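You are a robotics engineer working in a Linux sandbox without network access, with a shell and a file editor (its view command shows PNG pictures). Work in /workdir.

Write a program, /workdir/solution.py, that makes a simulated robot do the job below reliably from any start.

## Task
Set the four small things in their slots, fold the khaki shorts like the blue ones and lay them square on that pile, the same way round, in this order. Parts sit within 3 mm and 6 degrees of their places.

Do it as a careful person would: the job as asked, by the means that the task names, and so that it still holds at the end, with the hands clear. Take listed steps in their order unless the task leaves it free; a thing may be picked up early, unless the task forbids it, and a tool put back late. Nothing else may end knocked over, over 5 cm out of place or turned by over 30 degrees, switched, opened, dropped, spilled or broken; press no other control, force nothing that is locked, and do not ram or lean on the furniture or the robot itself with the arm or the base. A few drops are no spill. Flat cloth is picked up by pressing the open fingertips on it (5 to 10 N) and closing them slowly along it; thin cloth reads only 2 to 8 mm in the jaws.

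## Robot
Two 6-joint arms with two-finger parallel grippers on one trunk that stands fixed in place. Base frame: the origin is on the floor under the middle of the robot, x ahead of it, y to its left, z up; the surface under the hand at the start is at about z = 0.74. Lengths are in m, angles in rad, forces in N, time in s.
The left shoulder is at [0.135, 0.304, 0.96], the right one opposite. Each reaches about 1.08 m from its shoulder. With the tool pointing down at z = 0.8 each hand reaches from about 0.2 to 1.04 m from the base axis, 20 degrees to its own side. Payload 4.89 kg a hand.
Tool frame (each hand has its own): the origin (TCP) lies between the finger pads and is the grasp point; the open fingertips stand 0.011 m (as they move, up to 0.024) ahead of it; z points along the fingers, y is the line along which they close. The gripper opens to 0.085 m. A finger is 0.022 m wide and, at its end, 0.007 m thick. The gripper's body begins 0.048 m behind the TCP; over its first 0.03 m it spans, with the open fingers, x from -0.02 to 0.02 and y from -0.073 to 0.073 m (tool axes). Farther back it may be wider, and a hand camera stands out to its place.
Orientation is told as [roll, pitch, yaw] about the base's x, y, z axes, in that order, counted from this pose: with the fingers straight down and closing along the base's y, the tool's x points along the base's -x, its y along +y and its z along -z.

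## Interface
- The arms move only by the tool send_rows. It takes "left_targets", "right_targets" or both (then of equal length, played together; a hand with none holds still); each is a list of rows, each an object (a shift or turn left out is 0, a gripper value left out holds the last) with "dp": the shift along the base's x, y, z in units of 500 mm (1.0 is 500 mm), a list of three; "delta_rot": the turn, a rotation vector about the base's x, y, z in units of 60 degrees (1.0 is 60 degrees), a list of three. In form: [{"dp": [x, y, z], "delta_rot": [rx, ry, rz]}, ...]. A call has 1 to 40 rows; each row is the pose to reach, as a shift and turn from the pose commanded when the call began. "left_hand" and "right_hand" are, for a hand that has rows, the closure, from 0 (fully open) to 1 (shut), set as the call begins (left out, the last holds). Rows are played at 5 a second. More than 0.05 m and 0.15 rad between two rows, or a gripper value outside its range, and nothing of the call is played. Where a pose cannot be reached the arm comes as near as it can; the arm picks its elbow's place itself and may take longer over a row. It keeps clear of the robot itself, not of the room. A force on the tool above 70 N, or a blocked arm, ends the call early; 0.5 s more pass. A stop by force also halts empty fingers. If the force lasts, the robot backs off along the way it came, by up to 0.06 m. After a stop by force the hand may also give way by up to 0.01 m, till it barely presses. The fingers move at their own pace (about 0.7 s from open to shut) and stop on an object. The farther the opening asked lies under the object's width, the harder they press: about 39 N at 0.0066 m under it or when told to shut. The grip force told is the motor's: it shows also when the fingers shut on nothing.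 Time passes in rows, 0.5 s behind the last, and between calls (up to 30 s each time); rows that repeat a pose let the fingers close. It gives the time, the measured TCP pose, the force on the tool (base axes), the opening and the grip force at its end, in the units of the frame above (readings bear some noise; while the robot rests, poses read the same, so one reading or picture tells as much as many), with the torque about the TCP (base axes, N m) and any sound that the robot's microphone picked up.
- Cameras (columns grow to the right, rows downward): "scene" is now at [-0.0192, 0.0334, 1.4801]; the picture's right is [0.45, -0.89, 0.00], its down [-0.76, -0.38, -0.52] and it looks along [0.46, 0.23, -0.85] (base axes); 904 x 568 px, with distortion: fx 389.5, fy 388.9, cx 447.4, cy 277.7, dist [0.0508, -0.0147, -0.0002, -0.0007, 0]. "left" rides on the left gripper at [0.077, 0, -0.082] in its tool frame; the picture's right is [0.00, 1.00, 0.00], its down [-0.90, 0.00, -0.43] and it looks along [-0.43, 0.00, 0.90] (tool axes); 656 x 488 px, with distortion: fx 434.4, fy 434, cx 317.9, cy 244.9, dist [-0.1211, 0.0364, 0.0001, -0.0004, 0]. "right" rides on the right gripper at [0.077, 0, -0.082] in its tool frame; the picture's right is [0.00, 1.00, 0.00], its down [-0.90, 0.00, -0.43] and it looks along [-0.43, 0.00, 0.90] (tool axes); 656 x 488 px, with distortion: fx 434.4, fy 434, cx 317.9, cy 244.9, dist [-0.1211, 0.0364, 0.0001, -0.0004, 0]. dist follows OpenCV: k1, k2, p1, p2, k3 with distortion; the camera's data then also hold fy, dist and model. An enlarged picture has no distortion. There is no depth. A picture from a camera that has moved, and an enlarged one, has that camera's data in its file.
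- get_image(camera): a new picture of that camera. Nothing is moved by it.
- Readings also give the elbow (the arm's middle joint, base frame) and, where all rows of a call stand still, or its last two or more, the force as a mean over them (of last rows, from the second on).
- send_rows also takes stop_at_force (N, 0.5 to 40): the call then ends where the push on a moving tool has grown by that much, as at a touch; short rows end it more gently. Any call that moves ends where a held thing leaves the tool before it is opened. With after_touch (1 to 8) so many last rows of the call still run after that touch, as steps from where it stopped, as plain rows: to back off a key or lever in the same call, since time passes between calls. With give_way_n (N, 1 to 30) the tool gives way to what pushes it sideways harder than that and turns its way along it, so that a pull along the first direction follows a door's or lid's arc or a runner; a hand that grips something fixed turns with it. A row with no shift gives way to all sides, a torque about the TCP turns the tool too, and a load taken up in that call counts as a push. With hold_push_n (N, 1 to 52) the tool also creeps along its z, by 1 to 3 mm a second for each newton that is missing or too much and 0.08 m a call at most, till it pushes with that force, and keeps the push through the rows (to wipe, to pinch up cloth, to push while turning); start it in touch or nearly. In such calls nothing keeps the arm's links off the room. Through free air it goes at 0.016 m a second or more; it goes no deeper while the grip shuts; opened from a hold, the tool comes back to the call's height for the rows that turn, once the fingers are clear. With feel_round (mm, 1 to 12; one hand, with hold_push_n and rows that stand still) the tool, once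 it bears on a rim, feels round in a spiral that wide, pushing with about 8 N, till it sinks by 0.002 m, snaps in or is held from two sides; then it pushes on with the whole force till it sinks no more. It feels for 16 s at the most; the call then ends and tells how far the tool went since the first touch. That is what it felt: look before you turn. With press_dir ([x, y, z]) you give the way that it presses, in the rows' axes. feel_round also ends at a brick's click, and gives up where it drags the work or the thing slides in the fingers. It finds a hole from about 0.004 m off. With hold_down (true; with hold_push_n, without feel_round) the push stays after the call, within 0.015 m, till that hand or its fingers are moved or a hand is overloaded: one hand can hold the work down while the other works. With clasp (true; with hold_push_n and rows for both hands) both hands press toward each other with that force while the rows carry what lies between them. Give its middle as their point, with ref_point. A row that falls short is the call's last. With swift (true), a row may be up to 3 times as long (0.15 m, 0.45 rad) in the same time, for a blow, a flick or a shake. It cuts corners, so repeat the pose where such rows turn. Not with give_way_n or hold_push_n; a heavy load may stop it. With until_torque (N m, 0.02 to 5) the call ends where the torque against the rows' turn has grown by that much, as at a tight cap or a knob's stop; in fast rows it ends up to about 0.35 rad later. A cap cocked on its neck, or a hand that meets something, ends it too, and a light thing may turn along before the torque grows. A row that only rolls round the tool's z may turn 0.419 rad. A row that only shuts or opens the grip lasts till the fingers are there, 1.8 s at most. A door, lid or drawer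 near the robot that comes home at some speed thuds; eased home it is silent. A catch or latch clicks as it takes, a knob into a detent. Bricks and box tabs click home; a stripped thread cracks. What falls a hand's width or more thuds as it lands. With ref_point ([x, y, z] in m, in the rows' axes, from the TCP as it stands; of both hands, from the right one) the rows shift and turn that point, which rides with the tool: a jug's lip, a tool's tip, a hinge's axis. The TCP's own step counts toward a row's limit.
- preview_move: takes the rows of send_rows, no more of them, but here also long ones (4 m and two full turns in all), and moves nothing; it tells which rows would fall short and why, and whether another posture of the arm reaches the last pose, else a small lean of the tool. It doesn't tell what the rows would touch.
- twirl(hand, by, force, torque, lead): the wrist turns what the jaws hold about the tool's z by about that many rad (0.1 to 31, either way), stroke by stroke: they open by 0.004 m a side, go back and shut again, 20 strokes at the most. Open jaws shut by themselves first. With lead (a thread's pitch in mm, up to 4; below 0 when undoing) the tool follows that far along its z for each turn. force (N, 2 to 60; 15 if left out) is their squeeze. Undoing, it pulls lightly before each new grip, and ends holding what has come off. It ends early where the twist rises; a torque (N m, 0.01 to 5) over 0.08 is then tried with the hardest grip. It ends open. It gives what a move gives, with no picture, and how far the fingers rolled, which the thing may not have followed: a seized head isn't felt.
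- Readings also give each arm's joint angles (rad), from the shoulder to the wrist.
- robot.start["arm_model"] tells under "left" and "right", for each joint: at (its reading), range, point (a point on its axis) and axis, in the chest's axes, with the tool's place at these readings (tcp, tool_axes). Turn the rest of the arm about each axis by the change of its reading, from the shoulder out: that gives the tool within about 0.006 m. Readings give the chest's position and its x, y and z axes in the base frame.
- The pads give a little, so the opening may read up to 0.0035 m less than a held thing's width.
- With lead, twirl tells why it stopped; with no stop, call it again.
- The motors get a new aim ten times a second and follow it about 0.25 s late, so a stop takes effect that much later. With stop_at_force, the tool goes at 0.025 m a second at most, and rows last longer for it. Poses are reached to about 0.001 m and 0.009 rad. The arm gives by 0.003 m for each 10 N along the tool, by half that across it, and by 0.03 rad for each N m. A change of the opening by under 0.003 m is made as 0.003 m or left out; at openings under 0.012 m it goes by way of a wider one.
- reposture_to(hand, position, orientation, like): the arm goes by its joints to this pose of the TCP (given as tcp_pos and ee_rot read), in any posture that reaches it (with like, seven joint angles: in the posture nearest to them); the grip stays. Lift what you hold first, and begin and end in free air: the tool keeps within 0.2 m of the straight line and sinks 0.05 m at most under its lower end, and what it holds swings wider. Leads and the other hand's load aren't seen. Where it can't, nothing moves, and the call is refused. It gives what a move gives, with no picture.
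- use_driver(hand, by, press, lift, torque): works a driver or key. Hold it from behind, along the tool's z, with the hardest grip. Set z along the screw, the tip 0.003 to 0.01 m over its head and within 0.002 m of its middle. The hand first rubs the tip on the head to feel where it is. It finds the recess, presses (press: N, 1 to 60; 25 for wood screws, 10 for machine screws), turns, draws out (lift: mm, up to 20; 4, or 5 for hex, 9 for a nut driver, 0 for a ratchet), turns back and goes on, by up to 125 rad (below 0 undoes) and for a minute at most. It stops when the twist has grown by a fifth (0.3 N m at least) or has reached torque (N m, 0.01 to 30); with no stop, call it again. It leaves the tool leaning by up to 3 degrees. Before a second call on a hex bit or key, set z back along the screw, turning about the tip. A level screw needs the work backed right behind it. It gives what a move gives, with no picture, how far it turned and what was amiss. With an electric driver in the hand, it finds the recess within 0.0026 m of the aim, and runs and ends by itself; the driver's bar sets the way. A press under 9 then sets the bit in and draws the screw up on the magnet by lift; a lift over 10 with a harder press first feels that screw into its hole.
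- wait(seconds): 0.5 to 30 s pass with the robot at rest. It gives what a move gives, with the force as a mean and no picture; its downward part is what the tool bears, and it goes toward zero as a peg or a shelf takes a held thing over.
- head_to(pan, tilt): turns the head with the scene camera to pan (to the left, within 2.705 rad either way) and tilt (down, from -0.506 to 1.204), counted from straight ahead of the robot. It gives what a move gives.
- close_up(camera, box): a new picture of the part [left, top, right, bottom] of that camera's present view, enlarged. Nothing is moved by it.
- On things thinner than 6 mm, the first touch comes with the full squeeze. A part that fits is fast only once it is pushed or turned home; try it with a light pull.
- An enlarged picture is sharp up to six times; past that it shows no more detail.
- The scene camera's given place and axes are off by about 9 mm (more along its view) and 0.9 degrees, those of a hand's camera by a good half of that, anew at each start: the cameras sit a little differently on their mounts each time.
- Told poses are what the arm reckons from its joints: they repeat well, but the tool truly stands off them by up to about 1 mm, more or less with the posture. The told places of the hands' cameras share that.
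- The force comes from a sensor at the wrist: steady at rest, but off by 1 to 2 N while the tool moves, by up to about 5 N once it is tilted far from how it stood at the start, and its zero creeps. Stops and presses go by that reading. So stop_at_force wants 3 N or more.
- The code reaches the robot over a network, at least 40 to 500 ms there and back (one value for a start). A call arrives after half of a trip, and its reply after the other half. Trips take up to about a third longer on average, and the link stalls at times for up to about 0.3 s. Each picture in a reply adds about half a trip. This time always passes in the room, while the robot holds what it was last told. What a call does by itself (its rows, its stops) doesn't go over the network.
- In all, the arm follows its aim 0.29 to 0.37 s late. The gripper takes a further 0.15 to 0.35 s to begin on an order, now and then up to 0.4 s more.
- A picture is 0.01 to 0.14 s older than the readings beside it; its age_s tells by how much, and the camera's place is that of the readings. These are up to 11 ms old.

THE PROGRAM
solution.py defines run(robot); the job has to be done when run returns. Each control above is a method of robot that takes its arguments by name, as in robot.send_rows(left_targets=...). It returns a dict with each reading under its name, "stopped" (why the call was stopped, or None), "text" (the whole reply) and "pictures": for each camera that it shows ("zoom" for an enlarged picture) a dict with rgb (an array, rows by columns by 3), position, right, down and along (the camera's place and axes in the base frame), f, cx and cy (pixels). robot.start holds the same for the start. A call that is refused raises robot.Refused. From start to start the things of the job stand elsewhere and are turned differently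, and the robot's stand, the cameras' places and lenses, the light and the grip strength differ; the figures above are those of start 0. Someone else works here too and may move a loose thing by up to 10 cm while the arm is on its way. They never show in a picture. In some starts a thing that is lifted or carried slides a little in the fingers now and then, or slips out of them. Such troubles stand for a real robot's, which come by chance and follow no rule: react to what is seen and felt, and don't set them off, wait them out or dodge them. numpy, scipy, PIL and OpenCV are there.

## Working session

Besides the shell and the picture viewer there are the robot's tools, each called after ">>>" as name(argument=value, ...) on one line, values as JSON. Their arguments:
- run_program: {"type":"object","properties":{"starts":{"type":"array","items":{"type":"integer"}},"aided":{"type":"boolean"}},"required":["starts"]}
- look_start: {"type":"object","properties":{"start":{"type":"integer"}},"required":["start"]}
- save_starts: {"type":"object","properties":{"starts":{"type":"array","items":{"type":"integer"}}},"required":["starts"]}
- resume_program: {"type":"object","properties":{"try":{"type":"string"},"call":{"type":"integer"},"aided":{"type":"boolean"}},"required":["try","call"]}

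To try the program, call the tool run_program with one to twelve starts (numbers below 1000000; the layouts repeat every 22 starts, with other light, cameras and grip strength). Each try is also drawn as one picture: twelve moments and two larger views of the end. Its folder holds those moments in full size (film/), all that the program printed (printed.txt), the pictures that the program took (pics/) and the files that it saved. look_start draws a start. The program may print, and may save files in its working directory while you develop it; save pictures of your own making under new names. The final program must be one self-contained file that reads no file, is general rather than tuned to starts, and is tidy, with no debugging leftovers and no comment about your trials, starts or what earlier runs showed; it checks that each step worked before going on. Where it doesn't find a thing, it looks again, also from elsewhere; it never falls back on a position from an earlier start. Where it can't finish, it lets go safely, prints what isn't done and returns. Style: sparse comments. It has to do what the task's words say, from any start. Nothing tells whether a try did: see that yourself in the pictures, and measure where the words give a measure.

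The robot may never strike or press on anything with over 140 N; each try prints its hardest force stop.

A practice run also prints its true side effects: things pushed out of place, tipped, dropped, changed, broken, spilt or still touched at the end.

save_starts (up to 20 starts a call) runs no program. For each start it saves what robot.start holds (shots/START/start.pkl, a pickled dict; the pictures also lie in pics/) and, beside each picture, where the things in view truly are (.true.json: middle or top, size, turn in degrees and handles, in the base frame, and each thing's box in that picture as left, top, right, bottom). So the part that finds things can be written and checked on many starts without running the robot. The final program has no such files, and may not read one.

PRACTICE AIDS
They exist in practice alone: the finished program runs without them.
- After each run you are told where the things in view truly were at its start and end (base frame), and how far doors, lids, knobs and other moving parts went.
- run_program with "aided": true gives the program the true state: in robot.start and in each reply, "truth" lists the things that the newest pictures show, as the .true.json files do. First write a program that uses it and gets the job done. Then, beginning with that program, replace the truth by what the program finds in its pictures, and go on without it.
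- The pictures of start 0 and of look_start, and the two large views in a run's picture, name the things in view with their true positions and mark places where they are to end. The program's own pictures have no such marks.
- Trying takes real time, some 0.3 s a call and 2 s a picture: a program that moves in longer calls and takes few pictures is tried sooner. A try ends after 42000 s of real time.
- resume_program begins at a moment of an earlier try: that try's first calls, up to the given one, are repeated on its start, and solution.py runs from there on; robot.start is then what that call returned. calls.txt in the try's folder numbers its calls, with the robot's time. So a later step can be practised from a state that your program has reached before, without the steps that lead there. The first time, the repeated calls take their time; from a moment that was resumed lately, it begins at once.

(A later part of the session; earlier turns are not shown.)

```bash
cd /workdir; ls; ls dev; cat dev/lib.py
```

```text
dev
pics
runs
shots
solution.py
start0
__pycache__
cloth.py
exp10.py
exp9.py
jit.py
kin.py
lib.py
mont.py
sim.py
t10.py
t9.py
vis.py
x1.py
x10.py
x11.py
x12.py
x13.py
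x2.py
x3.py
x4.py
x5.py
x6.py
x7.py
x8.py
x9.py
xs.py
# NOTES (dev only)
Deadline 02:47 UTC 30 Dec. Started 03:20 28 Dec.
## Sim facts
- run_program: starts in ONE call run in parallel; separate calls are sequential; call blocks me. Output ~900 tokens/start.
- Cloth awake => ~30x slower than real time; asleep ~2x. Program CPU time counts as sim time.
- Program runs in /workdir/runs/NNN_startS (cwd), can import /workdir/dev/*.py during development.
- get_image returns rep["pictures"][cam]; send_rows returns no pictures. truth updated with get_image (aided).
## Scene (same bench, robot stand shifts). Board centre per layout:
0 (.395,.03) 1 (.495,.03) 2 (.395,.13) 3 (.445,.18) 4 (~.795,.13) 5 (.745,.08) 6 (.495,.08) 7,8,11,19,20 (.445,.08) 9,13 (.395,.13) 10,18 (.495,.13) 12,15 (.845,.08) 14 (.495,.23) 16 (.745,.08) 17 (.495,.08) 21 (.445,.18)
import time, sys
import numpy as np
import cv2
from scipy.spatial.transform import Rotation as Rot

R0 = np.diag([-1.0, 1.0, -1.0])
HANDS = ("left", "right")
SG = {"left": 1, "right": -1}
OTHER = {"left": "right", "right": "left"}
BASE = {"left": np.array([0.06, 0.42]), "right": np.array([0.06, -0.42])}
FAST = dict(step=0.12, turn=0.36)


def ori(yaw=0.0, pitch=0.0, roll=0.0):
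    return Rot.from_euler("xyz", [roll, pitch, yaw]).as_matrix() @ R0


def aim(az, tilt, roll=0.0):
    return Rot.from_euler("ZY", [az, -tilt]).as_matrix() @ R0 @ Rot.from_euler("z", roll).as_matrix()


def rotvec(R):
    return Rot.from_matrix(R).as_rotvec()


def blend(Ra, Rb, s):
    return Rot.from_rotvec(rotvec(Rb @ Ra.T) * s).as_matrix() @ Ra


def rot2(a):
    return np.array([[np.cos(a), -np.sin(a)], [np.sin(a), np.cos(a)]])


def unit(v):
    return np.asarray(v) / np.linalg.norm(v)


def radial(h, p):
    d = np.asarray(p)[:2] - BASE[h]
    return np.arctan2(d[1], d[0])


def stretch(h, p, R):
    """Distance from the shoulder to the first wrist joint, and the arm's azimuth."""
    w = np.asarray(p) - 0.242 * R[:, 2] - [*BASE[h], 0.96]
    az = np.arctan2(w[1], w[0]) + SG[h] * np.arcsin(min(1, 0.134 / np.hypot(w[0], w[1])))
    w = w - 0.1 * unit(np.cross(R[:, 2], [-np.sin(az), np.cos(az), 1e-6]))
    return np.hypot(w[0] * np.cos(az) + w[1] * np.sin(az), w[2]), az


def leaned(h, p, R, limit=0.8):
    """R, leaned outwards as far as the arm needs to reach p."""
    az = stretch(h, p, R)[1]
    tries = [Rot.from_rotvec(a * np.array([np.sin(az), -np.cos(az), 0])).as_matrix() @ R for a in np.arange(0, 1.5, 0.04)]
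    return tries[np.argmin([max(limit, stretch(h, p, Q)[0]) for Q in tries])]


def reaches(h, p, R, limit=0.802):
    return stretch(h, p, leaned(h, p, R))[0] <= limit


class Bot:
    def __init__(self, robot):
        self.r = robot
        self.s = dict(robot.start)
        self.pos, self.rot = {}, {}
        for h in HANDS:
            self.sync(h)

    def sync(self, h):
        self.pos[h] = self.tcp(h)
        self.rot[h] = self.axes(h)

    def tcp(self, h):
        return np.array(self.s[h + "_tcp_pos"], float)

    def axes(self, h):
        return Rot.from_euler("xyz", self.s[h + "_ee_rot"]).as_matrix() @ R0

    def force(self, h):
        return np.array(self.s[h + "_force"], float)

    def width(self, h):
        return self.s[h + "_width"]

    def note(self, rep):
        self.s.update(rep)
        return rep

    def rows(self, h, poses):
        return [{"dp": ((np.asarray(p) - self.pos[h]) / 0.5).tolist(), "delta_rot": (rotvec(R @ self.rot[h].T) / (np.pi / 3)).tolist()} for p, R in poses]

    def play(self, paths, grip=None, **kw):
        n = max(map(len, paths.values()))
        paths = {h: P + [P[-1]] * (n - len(P)) for h, P in paths.items()}
        i = 0
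        while i < n:
            j = min(n, i + 40)
            swift = False
            for h, P in paths.items():
                p, R = self.pos[h], self.rot[h]
                for k in range(i, j):
                    if np.linalg.norm(rotvec(P[k][1] @ self.rot[h].T)) > 3.0:
                        j = k
                        break
                    swift |= np.linalg.norm(P[k][0] - p) > 0.049 or np.linalg.norm(rotvec(P[k][1] @ R.T)) > 0.147
                    p, R = P[k]
            args = {h + "_targets": self.rows(h, P[i:j]) for h, P in paths.items()}
            if grip and i == 0:
                args.update({h + "_hand": float(g) for h, g in grip.items()})
            if swift:
                args["swift"] = True
            rep = self.note(self.r.send_rows(**args, **kw))
            for h, P in paths.items():
                self.pos[h], self.rot[h] = np.array(P[j - 1][0], float), P[j - 1][1]
                if rep["stopped"] or "hold_push_n" in kw or np.linalg.norm(self.pos[h] - self.tcp(h)) > 0.006:
                    self.sync(h)
            if rep["stopped"]:
                break
            i = j
        return rep

    def line(self, h, ways, step=0.045, turn=0.14, frm=None):
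        """Rows through waypoints (p, R[, least rows])."""
        p0, Q0 = frm or (self.pos[h], self.rot[h])
        out = []
        for w in ways:
            p = p0 if w[0] is None else np.array(w[0], float)
            R = Q0 if w[1] is None else w[1]
            need = np.ceil(max(np.linalg.norm(p - p0) / step, np.linalg.norm(rotvec(R @ Q0.T)) / turn, 1) - 1e-6)
            n = int(max(need, w[2] if len(w) > 2 else 1))
            out += [(p0 + (p - p0) * k / n, blend(Q0, R, k / n)) for k in range(1, n + 1)]
            p0, Q0 = p, R
        return out

    def move(self, goals, step=0.045, turn=0.14, grip=None, hold=0, rows=1, **kw):
        n = max([rows] + [len(self.line(h, [g], step, turn)) for h, g in goals.items()])
        return self.play({h: self.line(h, [(*g, n)] + [(None, None)] * hold, step, turn) for h, g in goals.items()}, grip, **kw)

    def go(self, h, p=None, R=None, grip=None, **kw):
        return self.move({h: (p, R)}, grip=None if grip is None else {h: grip}, **kw)

    def via(self, h, ways, step=0.045, turn=0.14, grip=None, **kw):
        return self.play({h: self.line(h, ways, step, turn)}, None if grip is None else {h: grip}, **kw)

    def pic(self, cam):
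        rep = self.note(self.r.get_image(camera=cam))
        return rep["pictures"][cam]


def cloth_truth(b):
    for t in b.s.get("truth") or []:
        if t["name"].startswith("khaki"):
            return t


_t0 = time.time()
OUT = [sys.stdout]


def say(*a):
    print(*a, file=OUT[0], flush=True)


def log(b, *a):
    s = b.s
    r = lambda v, n=3: np.round(v, n).tolist()
    say(f"[{s['clock']:.1f}|{time.time() - _t0:.0f}]", *a, "| L", r(s["left_tcp_pos"]), r(s["left_force"], 1), s["left_width"], "R", r(s["right_tcp_pos"]), r(s["right_force"], 1), s["right_width"], (s["stopped"] or "")[:70])


def logc(b):
    t = cloth_truth(b)
    if t:
        say("   cloth", {k: t[k] for k in t if k in ("centre", "own_corners", "neck", "lies_open", "top_z")})
```

```bash
cd /workdir; cat dev/exp10.py; cat dev/t10.py
```

```text
import os
from lib import *
import lib
TABLE = 0.74
# start: F16 inset, F16 v, W pinch variants, site, K pinch, lift (0 = full hang)
VAR = {66: (.02, .035, "agb", "free", "along", .10), 88: (.03, .035, "bag", "free", "across", .10), 110: (.02, .02, "gab", "free", "along", .07), 132: (.03, .05, "abg", "strip", "along", 0),
       6: (.03, .035, "gab", "free", "along", .13), 17: (.02, .05, "agb", "strip", "across", 0), 14: (.02, .035, "agb", "strip", "along", 0), 9: (.025, .02, "bga", "free", "across", .07), 7: (.025, .035, "agb", "free", "along", .10),
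       5: (.02, .035, "agb", "strip", "along", 0), 12: (.03, .035, "gab", "strip", "along", 0), 15: (.025, .035, "agb", "strip", "across", 0)}
HD = 2.31


def half_width(v):
    return np.interp(v, [0, 0.04, 0.10, 0.16, 0.22, 0.27, 0.33, 0.475], [0.187, 0.187, 0.216, 0.243, 0.264, 0.277, 0.289, 0.31])


def see(b, *cams):
    t = None
    for cam in cams:
        b.pic(cam); t = cloth_truth(b) or t
    if t is None:
        b.pic("scene"); t = cloth_truth(b)
    say("   cloth", cams, {k: t[k] for k in t if k != "name"})
    return np.array(t["own_corners"]), t


def level(h, p, roll=0.0, tilt=1.57):
    return (np.array(p, float), aim(-SG[h] * 0.7, tilt, SG[h] * roll))


def view(h, p, height=0.5):
    """Pose from which the hand camera looks at p from above."""
    az = radial(h, p); r = np.linalg.norm(np.asarray(p)[:2] - BASE[h])
    lean = np.clip((r - 0.55) / height * 0.8, 0, 0.7)
    R = aim(az, lean - 0.44)
    d = np.array([np.cos(az) * np.sin(lean), np.sin(az) * np.sin(lean), -np.cos(lean)])
    return np.array([p[0], p[1], TABLE]) - height * d - R @ [0.077, 0, -0.082], R


def take(b, h, bite=0.025):
    for k in range(4):
        C, t = see(b, "scene"); c = C[C[:, 2].argmin()]
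        R = level(h, c)[1]
        b.go(h, c + [0, 0, bite] - 0.12 * R[:, 2], R, grip=0, **FAST)
        C, t = see(b, h, "scene"); C2, t = see(b, h); i = C2[:, 2].argmin(); c = (C[i] + C2[i]) / 2
        p = c + [0, 0, bite] + 0.003 * R[:, 2]
        b.go(h, p, rows=3)
        b.go(h, p + [0, 0, 0.0005], grip=1, rows=4); log(b, "took", i)
        if b.width(h) > 0.01:
            b.go(h); log(b, "settled")
        if b.width(h) > 0.001:
            return i
    raise RuntimeError("no tip")


def swap(b, A, B):
    pa, pb = b.pos[A].copy(), b.pos[B].copy()
    d0 = np.linalg.norm(pa - pb); d = min(0.42, 0.9 * d0)
    m0, m1 = (pa + pb) / 2, np.array([0.58, 0.0, 1.70 - d / 2])
    Ra, Rb0, Rb1 = b.rot[A], b.rot[B], level(B, pb, 1.57)[1]
    P = {A: [], B: []}; n = 14
    for k in range(1, n + 1):
        s = k / n
        v = (d0 + (d - d0) * min(1, 2 * s)) / 2 * np.array([0, SG[A] * np.sin(2.9 * s), np.cos(2.9 * s)]) + (1 - s) * ((pa - pb) / 2 - [0, 0, d0 / 2])
        m = m0 + (m1 - m0) * s
        P[A].append((m + v, blend(Ra, level(A, pa, 0, 0.9)[1], s))); P[B].append((m - v, blend(Rb0, Rb1, s)))
    b.play(P); log(b, "swapped")
    R = b.rot[A]
    b.via(A, [(None, None, 4), (b.pos[A] - 0.14 * R[:, 2] + [0, 0.05 * SG[A], 0], None, 4), level(A, [0.45, 0.2 * SG[A], 1.06]) + (5,)], grip=0, **FAST); log(b, "released")


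def spread(b, A, B, L, mid):
    """B above, A below."""
    pa, pb = b.pos[A].copy(), b.pos[B].copy(); L0 = np.linalg.norm(pa - pb)
    m0 = (pa + pb) / 2; Q0 = dict(b.rot); P = {A: [], B: []}; n = 14
    for k in range(1, n + 1):
        s = k / n
        v = (L0 + (L - L0) * min(1, 3 * s) - 0.03 * np.sin(np.pi * s)) / 2 * np.array([0, SG[A] * np.sin(1.57 * s), -np.cos(1.57 * s)]) + (1 - s) * ((pa - pb) / 2 - [0, 0, -L0 / 2])
        m = m0 + (np.array(mid) - m0) * s
        for h, sg in ((A, 1), (B, -1)):
            P[h].append((m + sg * v, blend(Q0[h], aim(0, 0.6, SG[h] * 1.57), s)))
    b.play(P); log(b, "spread", L0)


def pinch(b, G, w, press=7):
    """G: hand -> (xy, surface z, R)."""
    g = 1 - w / 0.085
    b.move({h: ([*p, z + 0.065], R) for h, (p, z, R) in G.items()}, grip={h: g for h in G}, **FAST)
    b.move({h: ([*p, z + 0.04], R) for h, (p, z, R) in G.items()})
    for h, (p, z, R) in G.items():
        b.go(h, [*p, z + 0.005], stop_at_force=4); log(b, "touch", h)
        b.pic(h)
        b.go(h, grip=1, hold=3, hold_push_n=press, press_dir=[0, 0, -1]); log(b, "pinch", h)
        b.pic(h)


def let_go(b, *hands, back=0.08):
    b.play({h: b.line(h, [(b.pos[h] + [0, 0, 0.001], None, 4), (b.pos[h] - back * b.rot[h][:, 2], None, 3)]) for h in hands}, {h: 0.5 for h in hands})


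def together(b, ways, step=0.04, turn=0.14):
    P = {h: [] for h in HANDS}
    for w in ways:
        last = {h: P[h][-1] if P[h] else None for h in HANDS}
        n = max(len(b.line(h, [w[h]], step, turn, frm=last[h])) for h in HANDS)
        for h in HANDS:
            P[h] += b.line(h, [(*w[h][:2], n)], step, turn, frm=last[h])
    b.play(P)


def lay(b, edge, yc, L, dx=0, dy=0):
    x0 = max(0.36, edge)
    pose = lambda h, x, z, t, dy=L / 2: ([x, yc + SG[h] * dy, z], leaned(h, [x, yc + SG[h] * dy, z], aim(0.5 * t * (h == "right"), t, SG[h] * 1.57 + 0.5 * t * (h == "right"))))
    b.move({h: pose(h, x0, 1.21, 0.4) for h in HANDS}, rows=14); log(b, "lay start")
    C, t = see(b, "scene")
    z = TABLE + np.clip(1.21 - C[:, 2].min(), 0.37, 0.46)
    far = edge + 0.64
    while not reaches("right", *pose("right", far, 1.0, 1.0)): far -= 0.01
    ways = [(x0 + 0.04, z + 0.01, 0.4), (x0 + 0.17, z - 0.05, 0.6), (far, 1.01 if far < edge + 0.45 else 0.94, 1.0), (far - 0.02, 0.82, 0.8, L / 2 - 0.03)]
    P = {h: [] for h in HANDS}; last = {h: None for h in HANDS}
    for w in ways:
        n = max(len(b.line(h, [pose(h, *w)], 0.04, frm=last[h])) for h in HANDS)
        for h in HANDS:
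            P[h] += b.line(h, [pose(h, *w) + (n,)], 0.04, frm=last[h]); last[h] = P[h][-1]
    b.play(P); log(b, "laid")
    b.play({h: b.line(h, [(b.pos[h] + [0, 0, 0.001], None, 4), (b.pos[h] + [0, 0.04 * SG[h], 0.12], None, 3)]) for h in HANDS}, {h: 0.3 for h in HANDS})
    b.move({"left": view("left", [far - 0.27, yc]), "right": ([0.45, -0.05, 1.05], aim(0.9, 1.0))}, grip={h: 0 for h in HANDS}, **FAST); log(b, "clear")


def waist(C):
    W = C[2:, :2]; a, z = W[np.argsort(-W[:, 1])]
    u = unit(z - a)
    return a, z, u, np.array([-u[1], u[0]])


def fold(b, inc, inset, vg):
    C, t = see(b, "scene", "left")
    a, z, u, v = waist(C); c = (a + z) / 2; yaw = np.arctan2(v[1], v[0])
    say("waistband", np.linalg.norm(z - a), yaw)
    r = np.linalg.norm(z - a) / 2 + half_width(vg) - 0.187 - inset; p = c - r * u + vg * v
    short = np.interp(vg, [0.018, 0.05], [0.005, 0.018])
    R = lambda t: leaned("left", [*p, 0.85], Rot.from_rotvec(np.r_[v, 0] * t).as_matrix() @ aim(yaw, 0))
    pinch(b, {"left": (p, TABLE, R(0))}, 0.04)
    b.via("left", [([*(c - (r - short * t / np.pi) * np.cos(t) * u + (vg + 0.85 * r * np.sin(t) * np.sin(inc)) * v), 0.769 + 0.75 * r * np.sin(t) * np.cos(inc) + 0.012 * t / np.pi], R(0.4 * t / np.pi), 2) for t in np.linspace(0, np.pi, 9)[1:]]); log(b, "folded")
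    b.pic("left")
    let_go(b, "left")
    b.go("left", *view("left", c + 0.12 * v + 0.1 * u, 0.42), grip=0, **FAST)
    return u, v


def lift_doubled(b, kinds, u, v):
    def lean(h, p, R):
        return {h: (p, TABLE, leaned(h, [*p, 0.81], R))}
    for k, kind in enumerate(kinds):
        C, t = see(b, "left", "scene")
        c = np.array(t["neck"][:2]); W = C[2:, :2]
        say("doubled: W offsets", np.round((W - c) @ np.c_[u, v], 3).tolist())
        u = unit(W.mean(0) - c); n = np.array([-u[1], u[0]]); v = n * np.sign(n @ v); yaw = np.arctan2(v[1], v[0])
        ev, eu = (W - c) @ v, (W - c) @ u
        b.go("left", *view("left", c - 0.12 * u + 0.05 * v, 0.42), **FAST)
        if kind == "a":
            G = lean("right", c + (eu.min() - 0.018) * u + (ev.min() + 0.015) * v, aim(yaw, 0.15, -1.57))
        if kind == "b":
            G = lean("right", c + (eu.min() - 0.018) * u + (ev.max() + 0.027) * v, aim(yaw, 0, -1.57))
        if kind == "g":
            G = lean("right", c + (eu.min() - 0.013) * u + (ev.mean() + 0.013) * v, aim(yaw + 0.7, 0.15, -1.57))
        pinch(b, G, 0.048, 8)
        p0 = b.pos["right"].copy()
        b.go("right", p0 + [0, 0, 0.05]); log(b, "lifted", kind)
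        C, t = see(b, "right", "left")
        if b.width("right") > 0.001 and C[2:, 2].min() > 0.775 or k == len(kinds) - 1:
            break
        b.go("right", p0 + [*(-0.005 * v), 0.008]); let_go(b, "right")
        b.move({"left": view("left", c + 0.12 * v + 0.1 * u, 0.42), "right": ([0.45, -0.05, 1.05], aim(0.9, 1.0))}, grip={h: 0 for h in HANDS}, **FAST)
    b.go("right", p0 + [*(0.004 * u), 0.012]); C, t = see(b, "left"); c = np.array(t["neck"][:2])
    pinch(b, lean("left", c + 0.016 * u + 0.015 * v, aim(yaw, 0.17, 1.57)), 0.048, 8)
    return np.linalg.norm((b.pos["left"] - b.pos["right"])[:2]), 0.7 * (kind == "g")


def s_lay(b, K, yaw, sep, skew):
    def pose(x, z, t=0.0, K=K, yaw=yaw):
        out = {}
        for h in HANDS:
            p = np.array([*(K + rot2(yaw) @ [x, -0.018 - sep * (h == "right")]), TABLE + z])
            out[h] = (p, leaned(h, p, aim(yaw, t) @ Rot.from_euler("z", SG[h] * 1.57 - skew * (h == "right")).as_matrix()))
        return out
    p = b.pos["left"][:2]; up = np.array([min(p[0] + 0.1, 0.66), min(p[1], 0.42)])
    together(b, [pose(0, 0.33, 0, 0.5 * (p + up), 0), pose(0, 0.53, 0, up, 0)]); log(b, "hang")
    see(b, "scene")
    b.note(b.r.head_to(pan=float(np.arctan2(K[1] - 0.1, K[0])), tilt=0.6))
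    b.move(pose(0.3, 0.51), rows=14, hold=4); log(b, "over site")
    see(b, "scene")
    together(b, [pose(x, z, t) for x, z, t in ((0.26, 0.465, 0), (0.165, 0.43, 0), (0.05, 0.375, 0), (-0.04, 0.315, -0.15), (-0.11, 0.26, -0.3))], 0.035); log(b, "legs")
    see(b, "scene")
    together(b, [pose(x, z, t) for x, z, t in ((0, 0.255, 0), (0.11, 0.21, 0), (0.195, 0.125, 0), (0.24, 0.045, 0))], 0.035); log(b, "waist")
    let_go(b, *HANDS)
    cen = K + rot2(yaw) @ [0.136, -0.15]
    b.move({"left": view("left", cen, 0.42), "right": ([0.3, -0.75, 1.1], aim(-0.6, 0))}, grip={h: 0 for h in HANDS}, **FAST); log(b, "pack", K, yaw)


def carry(b, K0, yaw0, pile, pyaw, kind, lift):
    C, t = see(b, "scene", "left")
    d = rot2(yaw0 + HD)[:, 0]; e = rot2(pyaw + HD)[:, 0]
    K = np.array(t["corners"])[:, :2]; K = K[np.argmax(K @ d)]
    say("K", K, "nominal", K0)
    if np.linalg.norm(K - K0) > 0.07: K = K0
    roll = -1.57 * (kind == "along"); inset = 0.02
    p = K - inset * d
    R = lambda p, tg, t: leaned("left", p, aim(np.arctan2(-tg[1], -tg[0]), t, roll))
    pinch(b, {"left": (p, TABLE, R([*p, 0.81], d, 0.2 * (kind == "along")))}, 0.06, 8)
    p0 = b.pos["left"].copy(); end = pile + rot2(pyaw) @ [-0.136, 0.1525] - (inset + 0.005) * e
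    def inside(p):
        while not reaches("left", p, aim(0, 0)):
            p = p - [*(0.004 * unit(p[:2] - BASE["left"])), 0]
        return p
    if lift:
        ell = 0.24; ax = p0[:2] - ell * d; B = np.array([ax, ax + 0.25 * d, end - (ell + 0.22) * e, end - ell * e]); path = []
        for t in np.linspace(0, 1, 25)[1:]:
            q = (1 - t) ** 3 * B[0] + 3 * (1 - t) ** 2 * t * B[1] + 3 * (1 - t) * t * t * B[2] + t ** 3 * B[3]
            tg = unit((1 - t) ** 2 * (B[1] - B[0]) + 2 * (1 - t) * t * (B[2] - B[1]) + t * t * (B[3] - B[2]))
            p = np.array([*(q + ell * tg), np.interp(t, [0, 0.15, 0.7, 1], [0.775, 0.772 + lift, 0.772 + lift, 0.812])])
            path.append((p, R(p, tg, 0.6)))
        parts = [path[:10], path[10:17], path[17:]]
    else:
        at = lambda a, h: inside(np.array([*(end - a * e), 0.772 + h]))
        p = inside(p0 + [*(-0.05 * d), 0.42])
        b.go("left", p, R(p, d, 0.2), step=0.035); log(b, "pack up"); see(b, "scene")
        b.go("left", at(0.6, 0.42), R(at(0.6, 0.42), e, 0.2), rows=14, hold=4); see(b, "scene")
        path = [(at(a, h), R(at(a, h), e, t)) for a, h, t in ((0.53, 0.33, 0.2), (0.45, 0.255, 0.3), (0.37, 0.2, 0.4), (0.26, 0.14, 0.5), (0.15, 0.1, 0.6), (0.07, 0.07, 0.6), (0, 0.04, 0.6))]
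        parts = [path[:4], path[4:]]
    b.note(b.r.head_to(pan=0.8, tilt=0.7))
    for part in parts:
        b.via("left", part, 0.035, 0.14); log(b, "drag"); see(b, "left", "scene")
    let_go(b, "left")
    b.go("left", *view("left", pile, 0.42), grip=0, **FAST); log(b, "end")
    see(b, "scene", "left")
    p = np.array([max(0.62, pile[0] - 0.1), pile[1] - 0.3]); d = pile - p
    b.go("left", [*p, 0.95], aim(np.arctan2(d[1], d[0]), 0.5), **FAST); b.pic("left")


def rest(b, start, bx, by, pile, pyaw):
    inset, vg, kinds, site, kkind, lift = VAR[start]
    lay(b, bx - 0.185, by + 0.39, 0.62)
    u, v = fold(b, 0.65, inset, vg)
    sep, skew = lift_doubled(b, kinds, u, v)
    K, yaw = (np.array([bx + 0.315, by + 0.375]), -0.785) if site == "free" else (np.array([max(0.5, bx - 0.16), by - 0.135]), 0.0)
    s_lay(b, K, yaw, np.clip(sep + 0.004, 0.14, 0.165), skew)
    carry(b, K, yaw, pile, pyaw, kkind, lift)


def run(robot):
    try:
        main(robot)
    except Exception:
        import traceback; say(traceback.format_exc()); print(traceback.format_exc()[-300:])


def main(robot):
    start = int(os.getcwd().split("start")[-1])
    lib.OUT[0] = open("log.txt", "w")
    b = Bot(robot)
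    c = np.array(cloth_truth(b)["centre"])
    bx, by, _ = [t for t in robot.start["truth"] if t["name"] == "small board"][0]["centre"]
    A = "left" if c[1] > by else "right"; B = OTHER[A]
    b.note(robot.head_to(pan=0.0, tilt=0.35))
    b.go("left", *view("left", [bx + 0.05, by + 0.86], 0.45), **FAST); b.pic("left")
    t = max((t for t in b.s["truth"] if t["name"].startswith("folded")), key=lambda t: t["centre"][2])
    pile, pyaw = np.array(t["centre"][:2]), np.radians(t["yaw"] + 90); say("pile", t)
    b.move({A: view(A, c, 0.4), B: level(B, [0.45, 0.3 * SG[B], 1.1])}, **FAST)
    C, t = see(b, A); c = np.array(t["centre"])
    R = ori(0)
    b.via(A, [([c[0], c[1] - 0.02 * SG[A], 0.92], R), ([c[0], c[1] - 0.02 * SG[A], 0.825], R, 3)], **FAST)
    b.go(A, b.pos[A] + [0, 0, 0.0005], grip=1, rows=4); log(b, "shut")
    b.via(A, [([c[0], c[1] - 0.03 * SG[A], 1.2], aim(0, 0.5), 7), level(A, [0.58, 0.0, 1.52], 0, 0.9) + (7,)], **FAST); log(b, "hang1")
    for k in range(3):
        held = take(b, B)
        if k and held < 2 and last < 2:
            break
        swap(b, A, B)
        A, B, last = B, A, held
    spread(b, B, A, 0.62, [0.52, 0.15, 1.3])
    see(b, "scene")
    b.note(robot.head_to(pan=0.6, tilt=0.6))
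    rest(b, start, bx, by, pile, pyaw)
from xs import *
import exp10, lib, io
from x7 import hh
def f(start):
    lay=start%22; s=Sim(lay,**PARS[1],res=(12,15,9)); 
    T=s.truth
    def truth():
        t=T(); x=s.c.x[:,:3]; t[0]["corners"]=[x[np.argmax(x[:,:2]@d)].tolist() for d in ([-1,1],[0,1],[1,1],[1,-1])]; return t
    s.truth=truth
    b=hh(s,.62,.15,.52); s.reach=True
    for h,H in s.H.items():
        for k in range(5): H.q,_=ARMS[h].ik(H.p,H.R,H.q)
    ims=[]; lib.OUT[0]=open(f"/tmp/t9_{start}.txt","w")
    olog=lib.log
    def log(b,*a):
        olog(b,*a)
        if a[0] in ("clear","lifted","hang","legs","pack","drag","end"): ims.append(s.view(span=.6,size=200,el=1.5699 if a[0] in ("clear","pack","end") else .5,az=np.pi if a[0] in ("clear","pack","end") else -2.2,label=f"{start} {a[0]}"+(txt(score(s))[-18:] if a[0] in ("pack","end") else "")))
    exp10.log=log
    exp10.rest(b,start,*s.board,np.array(s.pile[:2]),s.pile[2])
    print(start,round(s.t),s.short[:6],len(s.short),flush=True)
    return (ims[:7]+[ims[0]*0]*8)[:7]+ims[-1:]
par(f,[int(a) for a in sys.argv[1:]],8)
```

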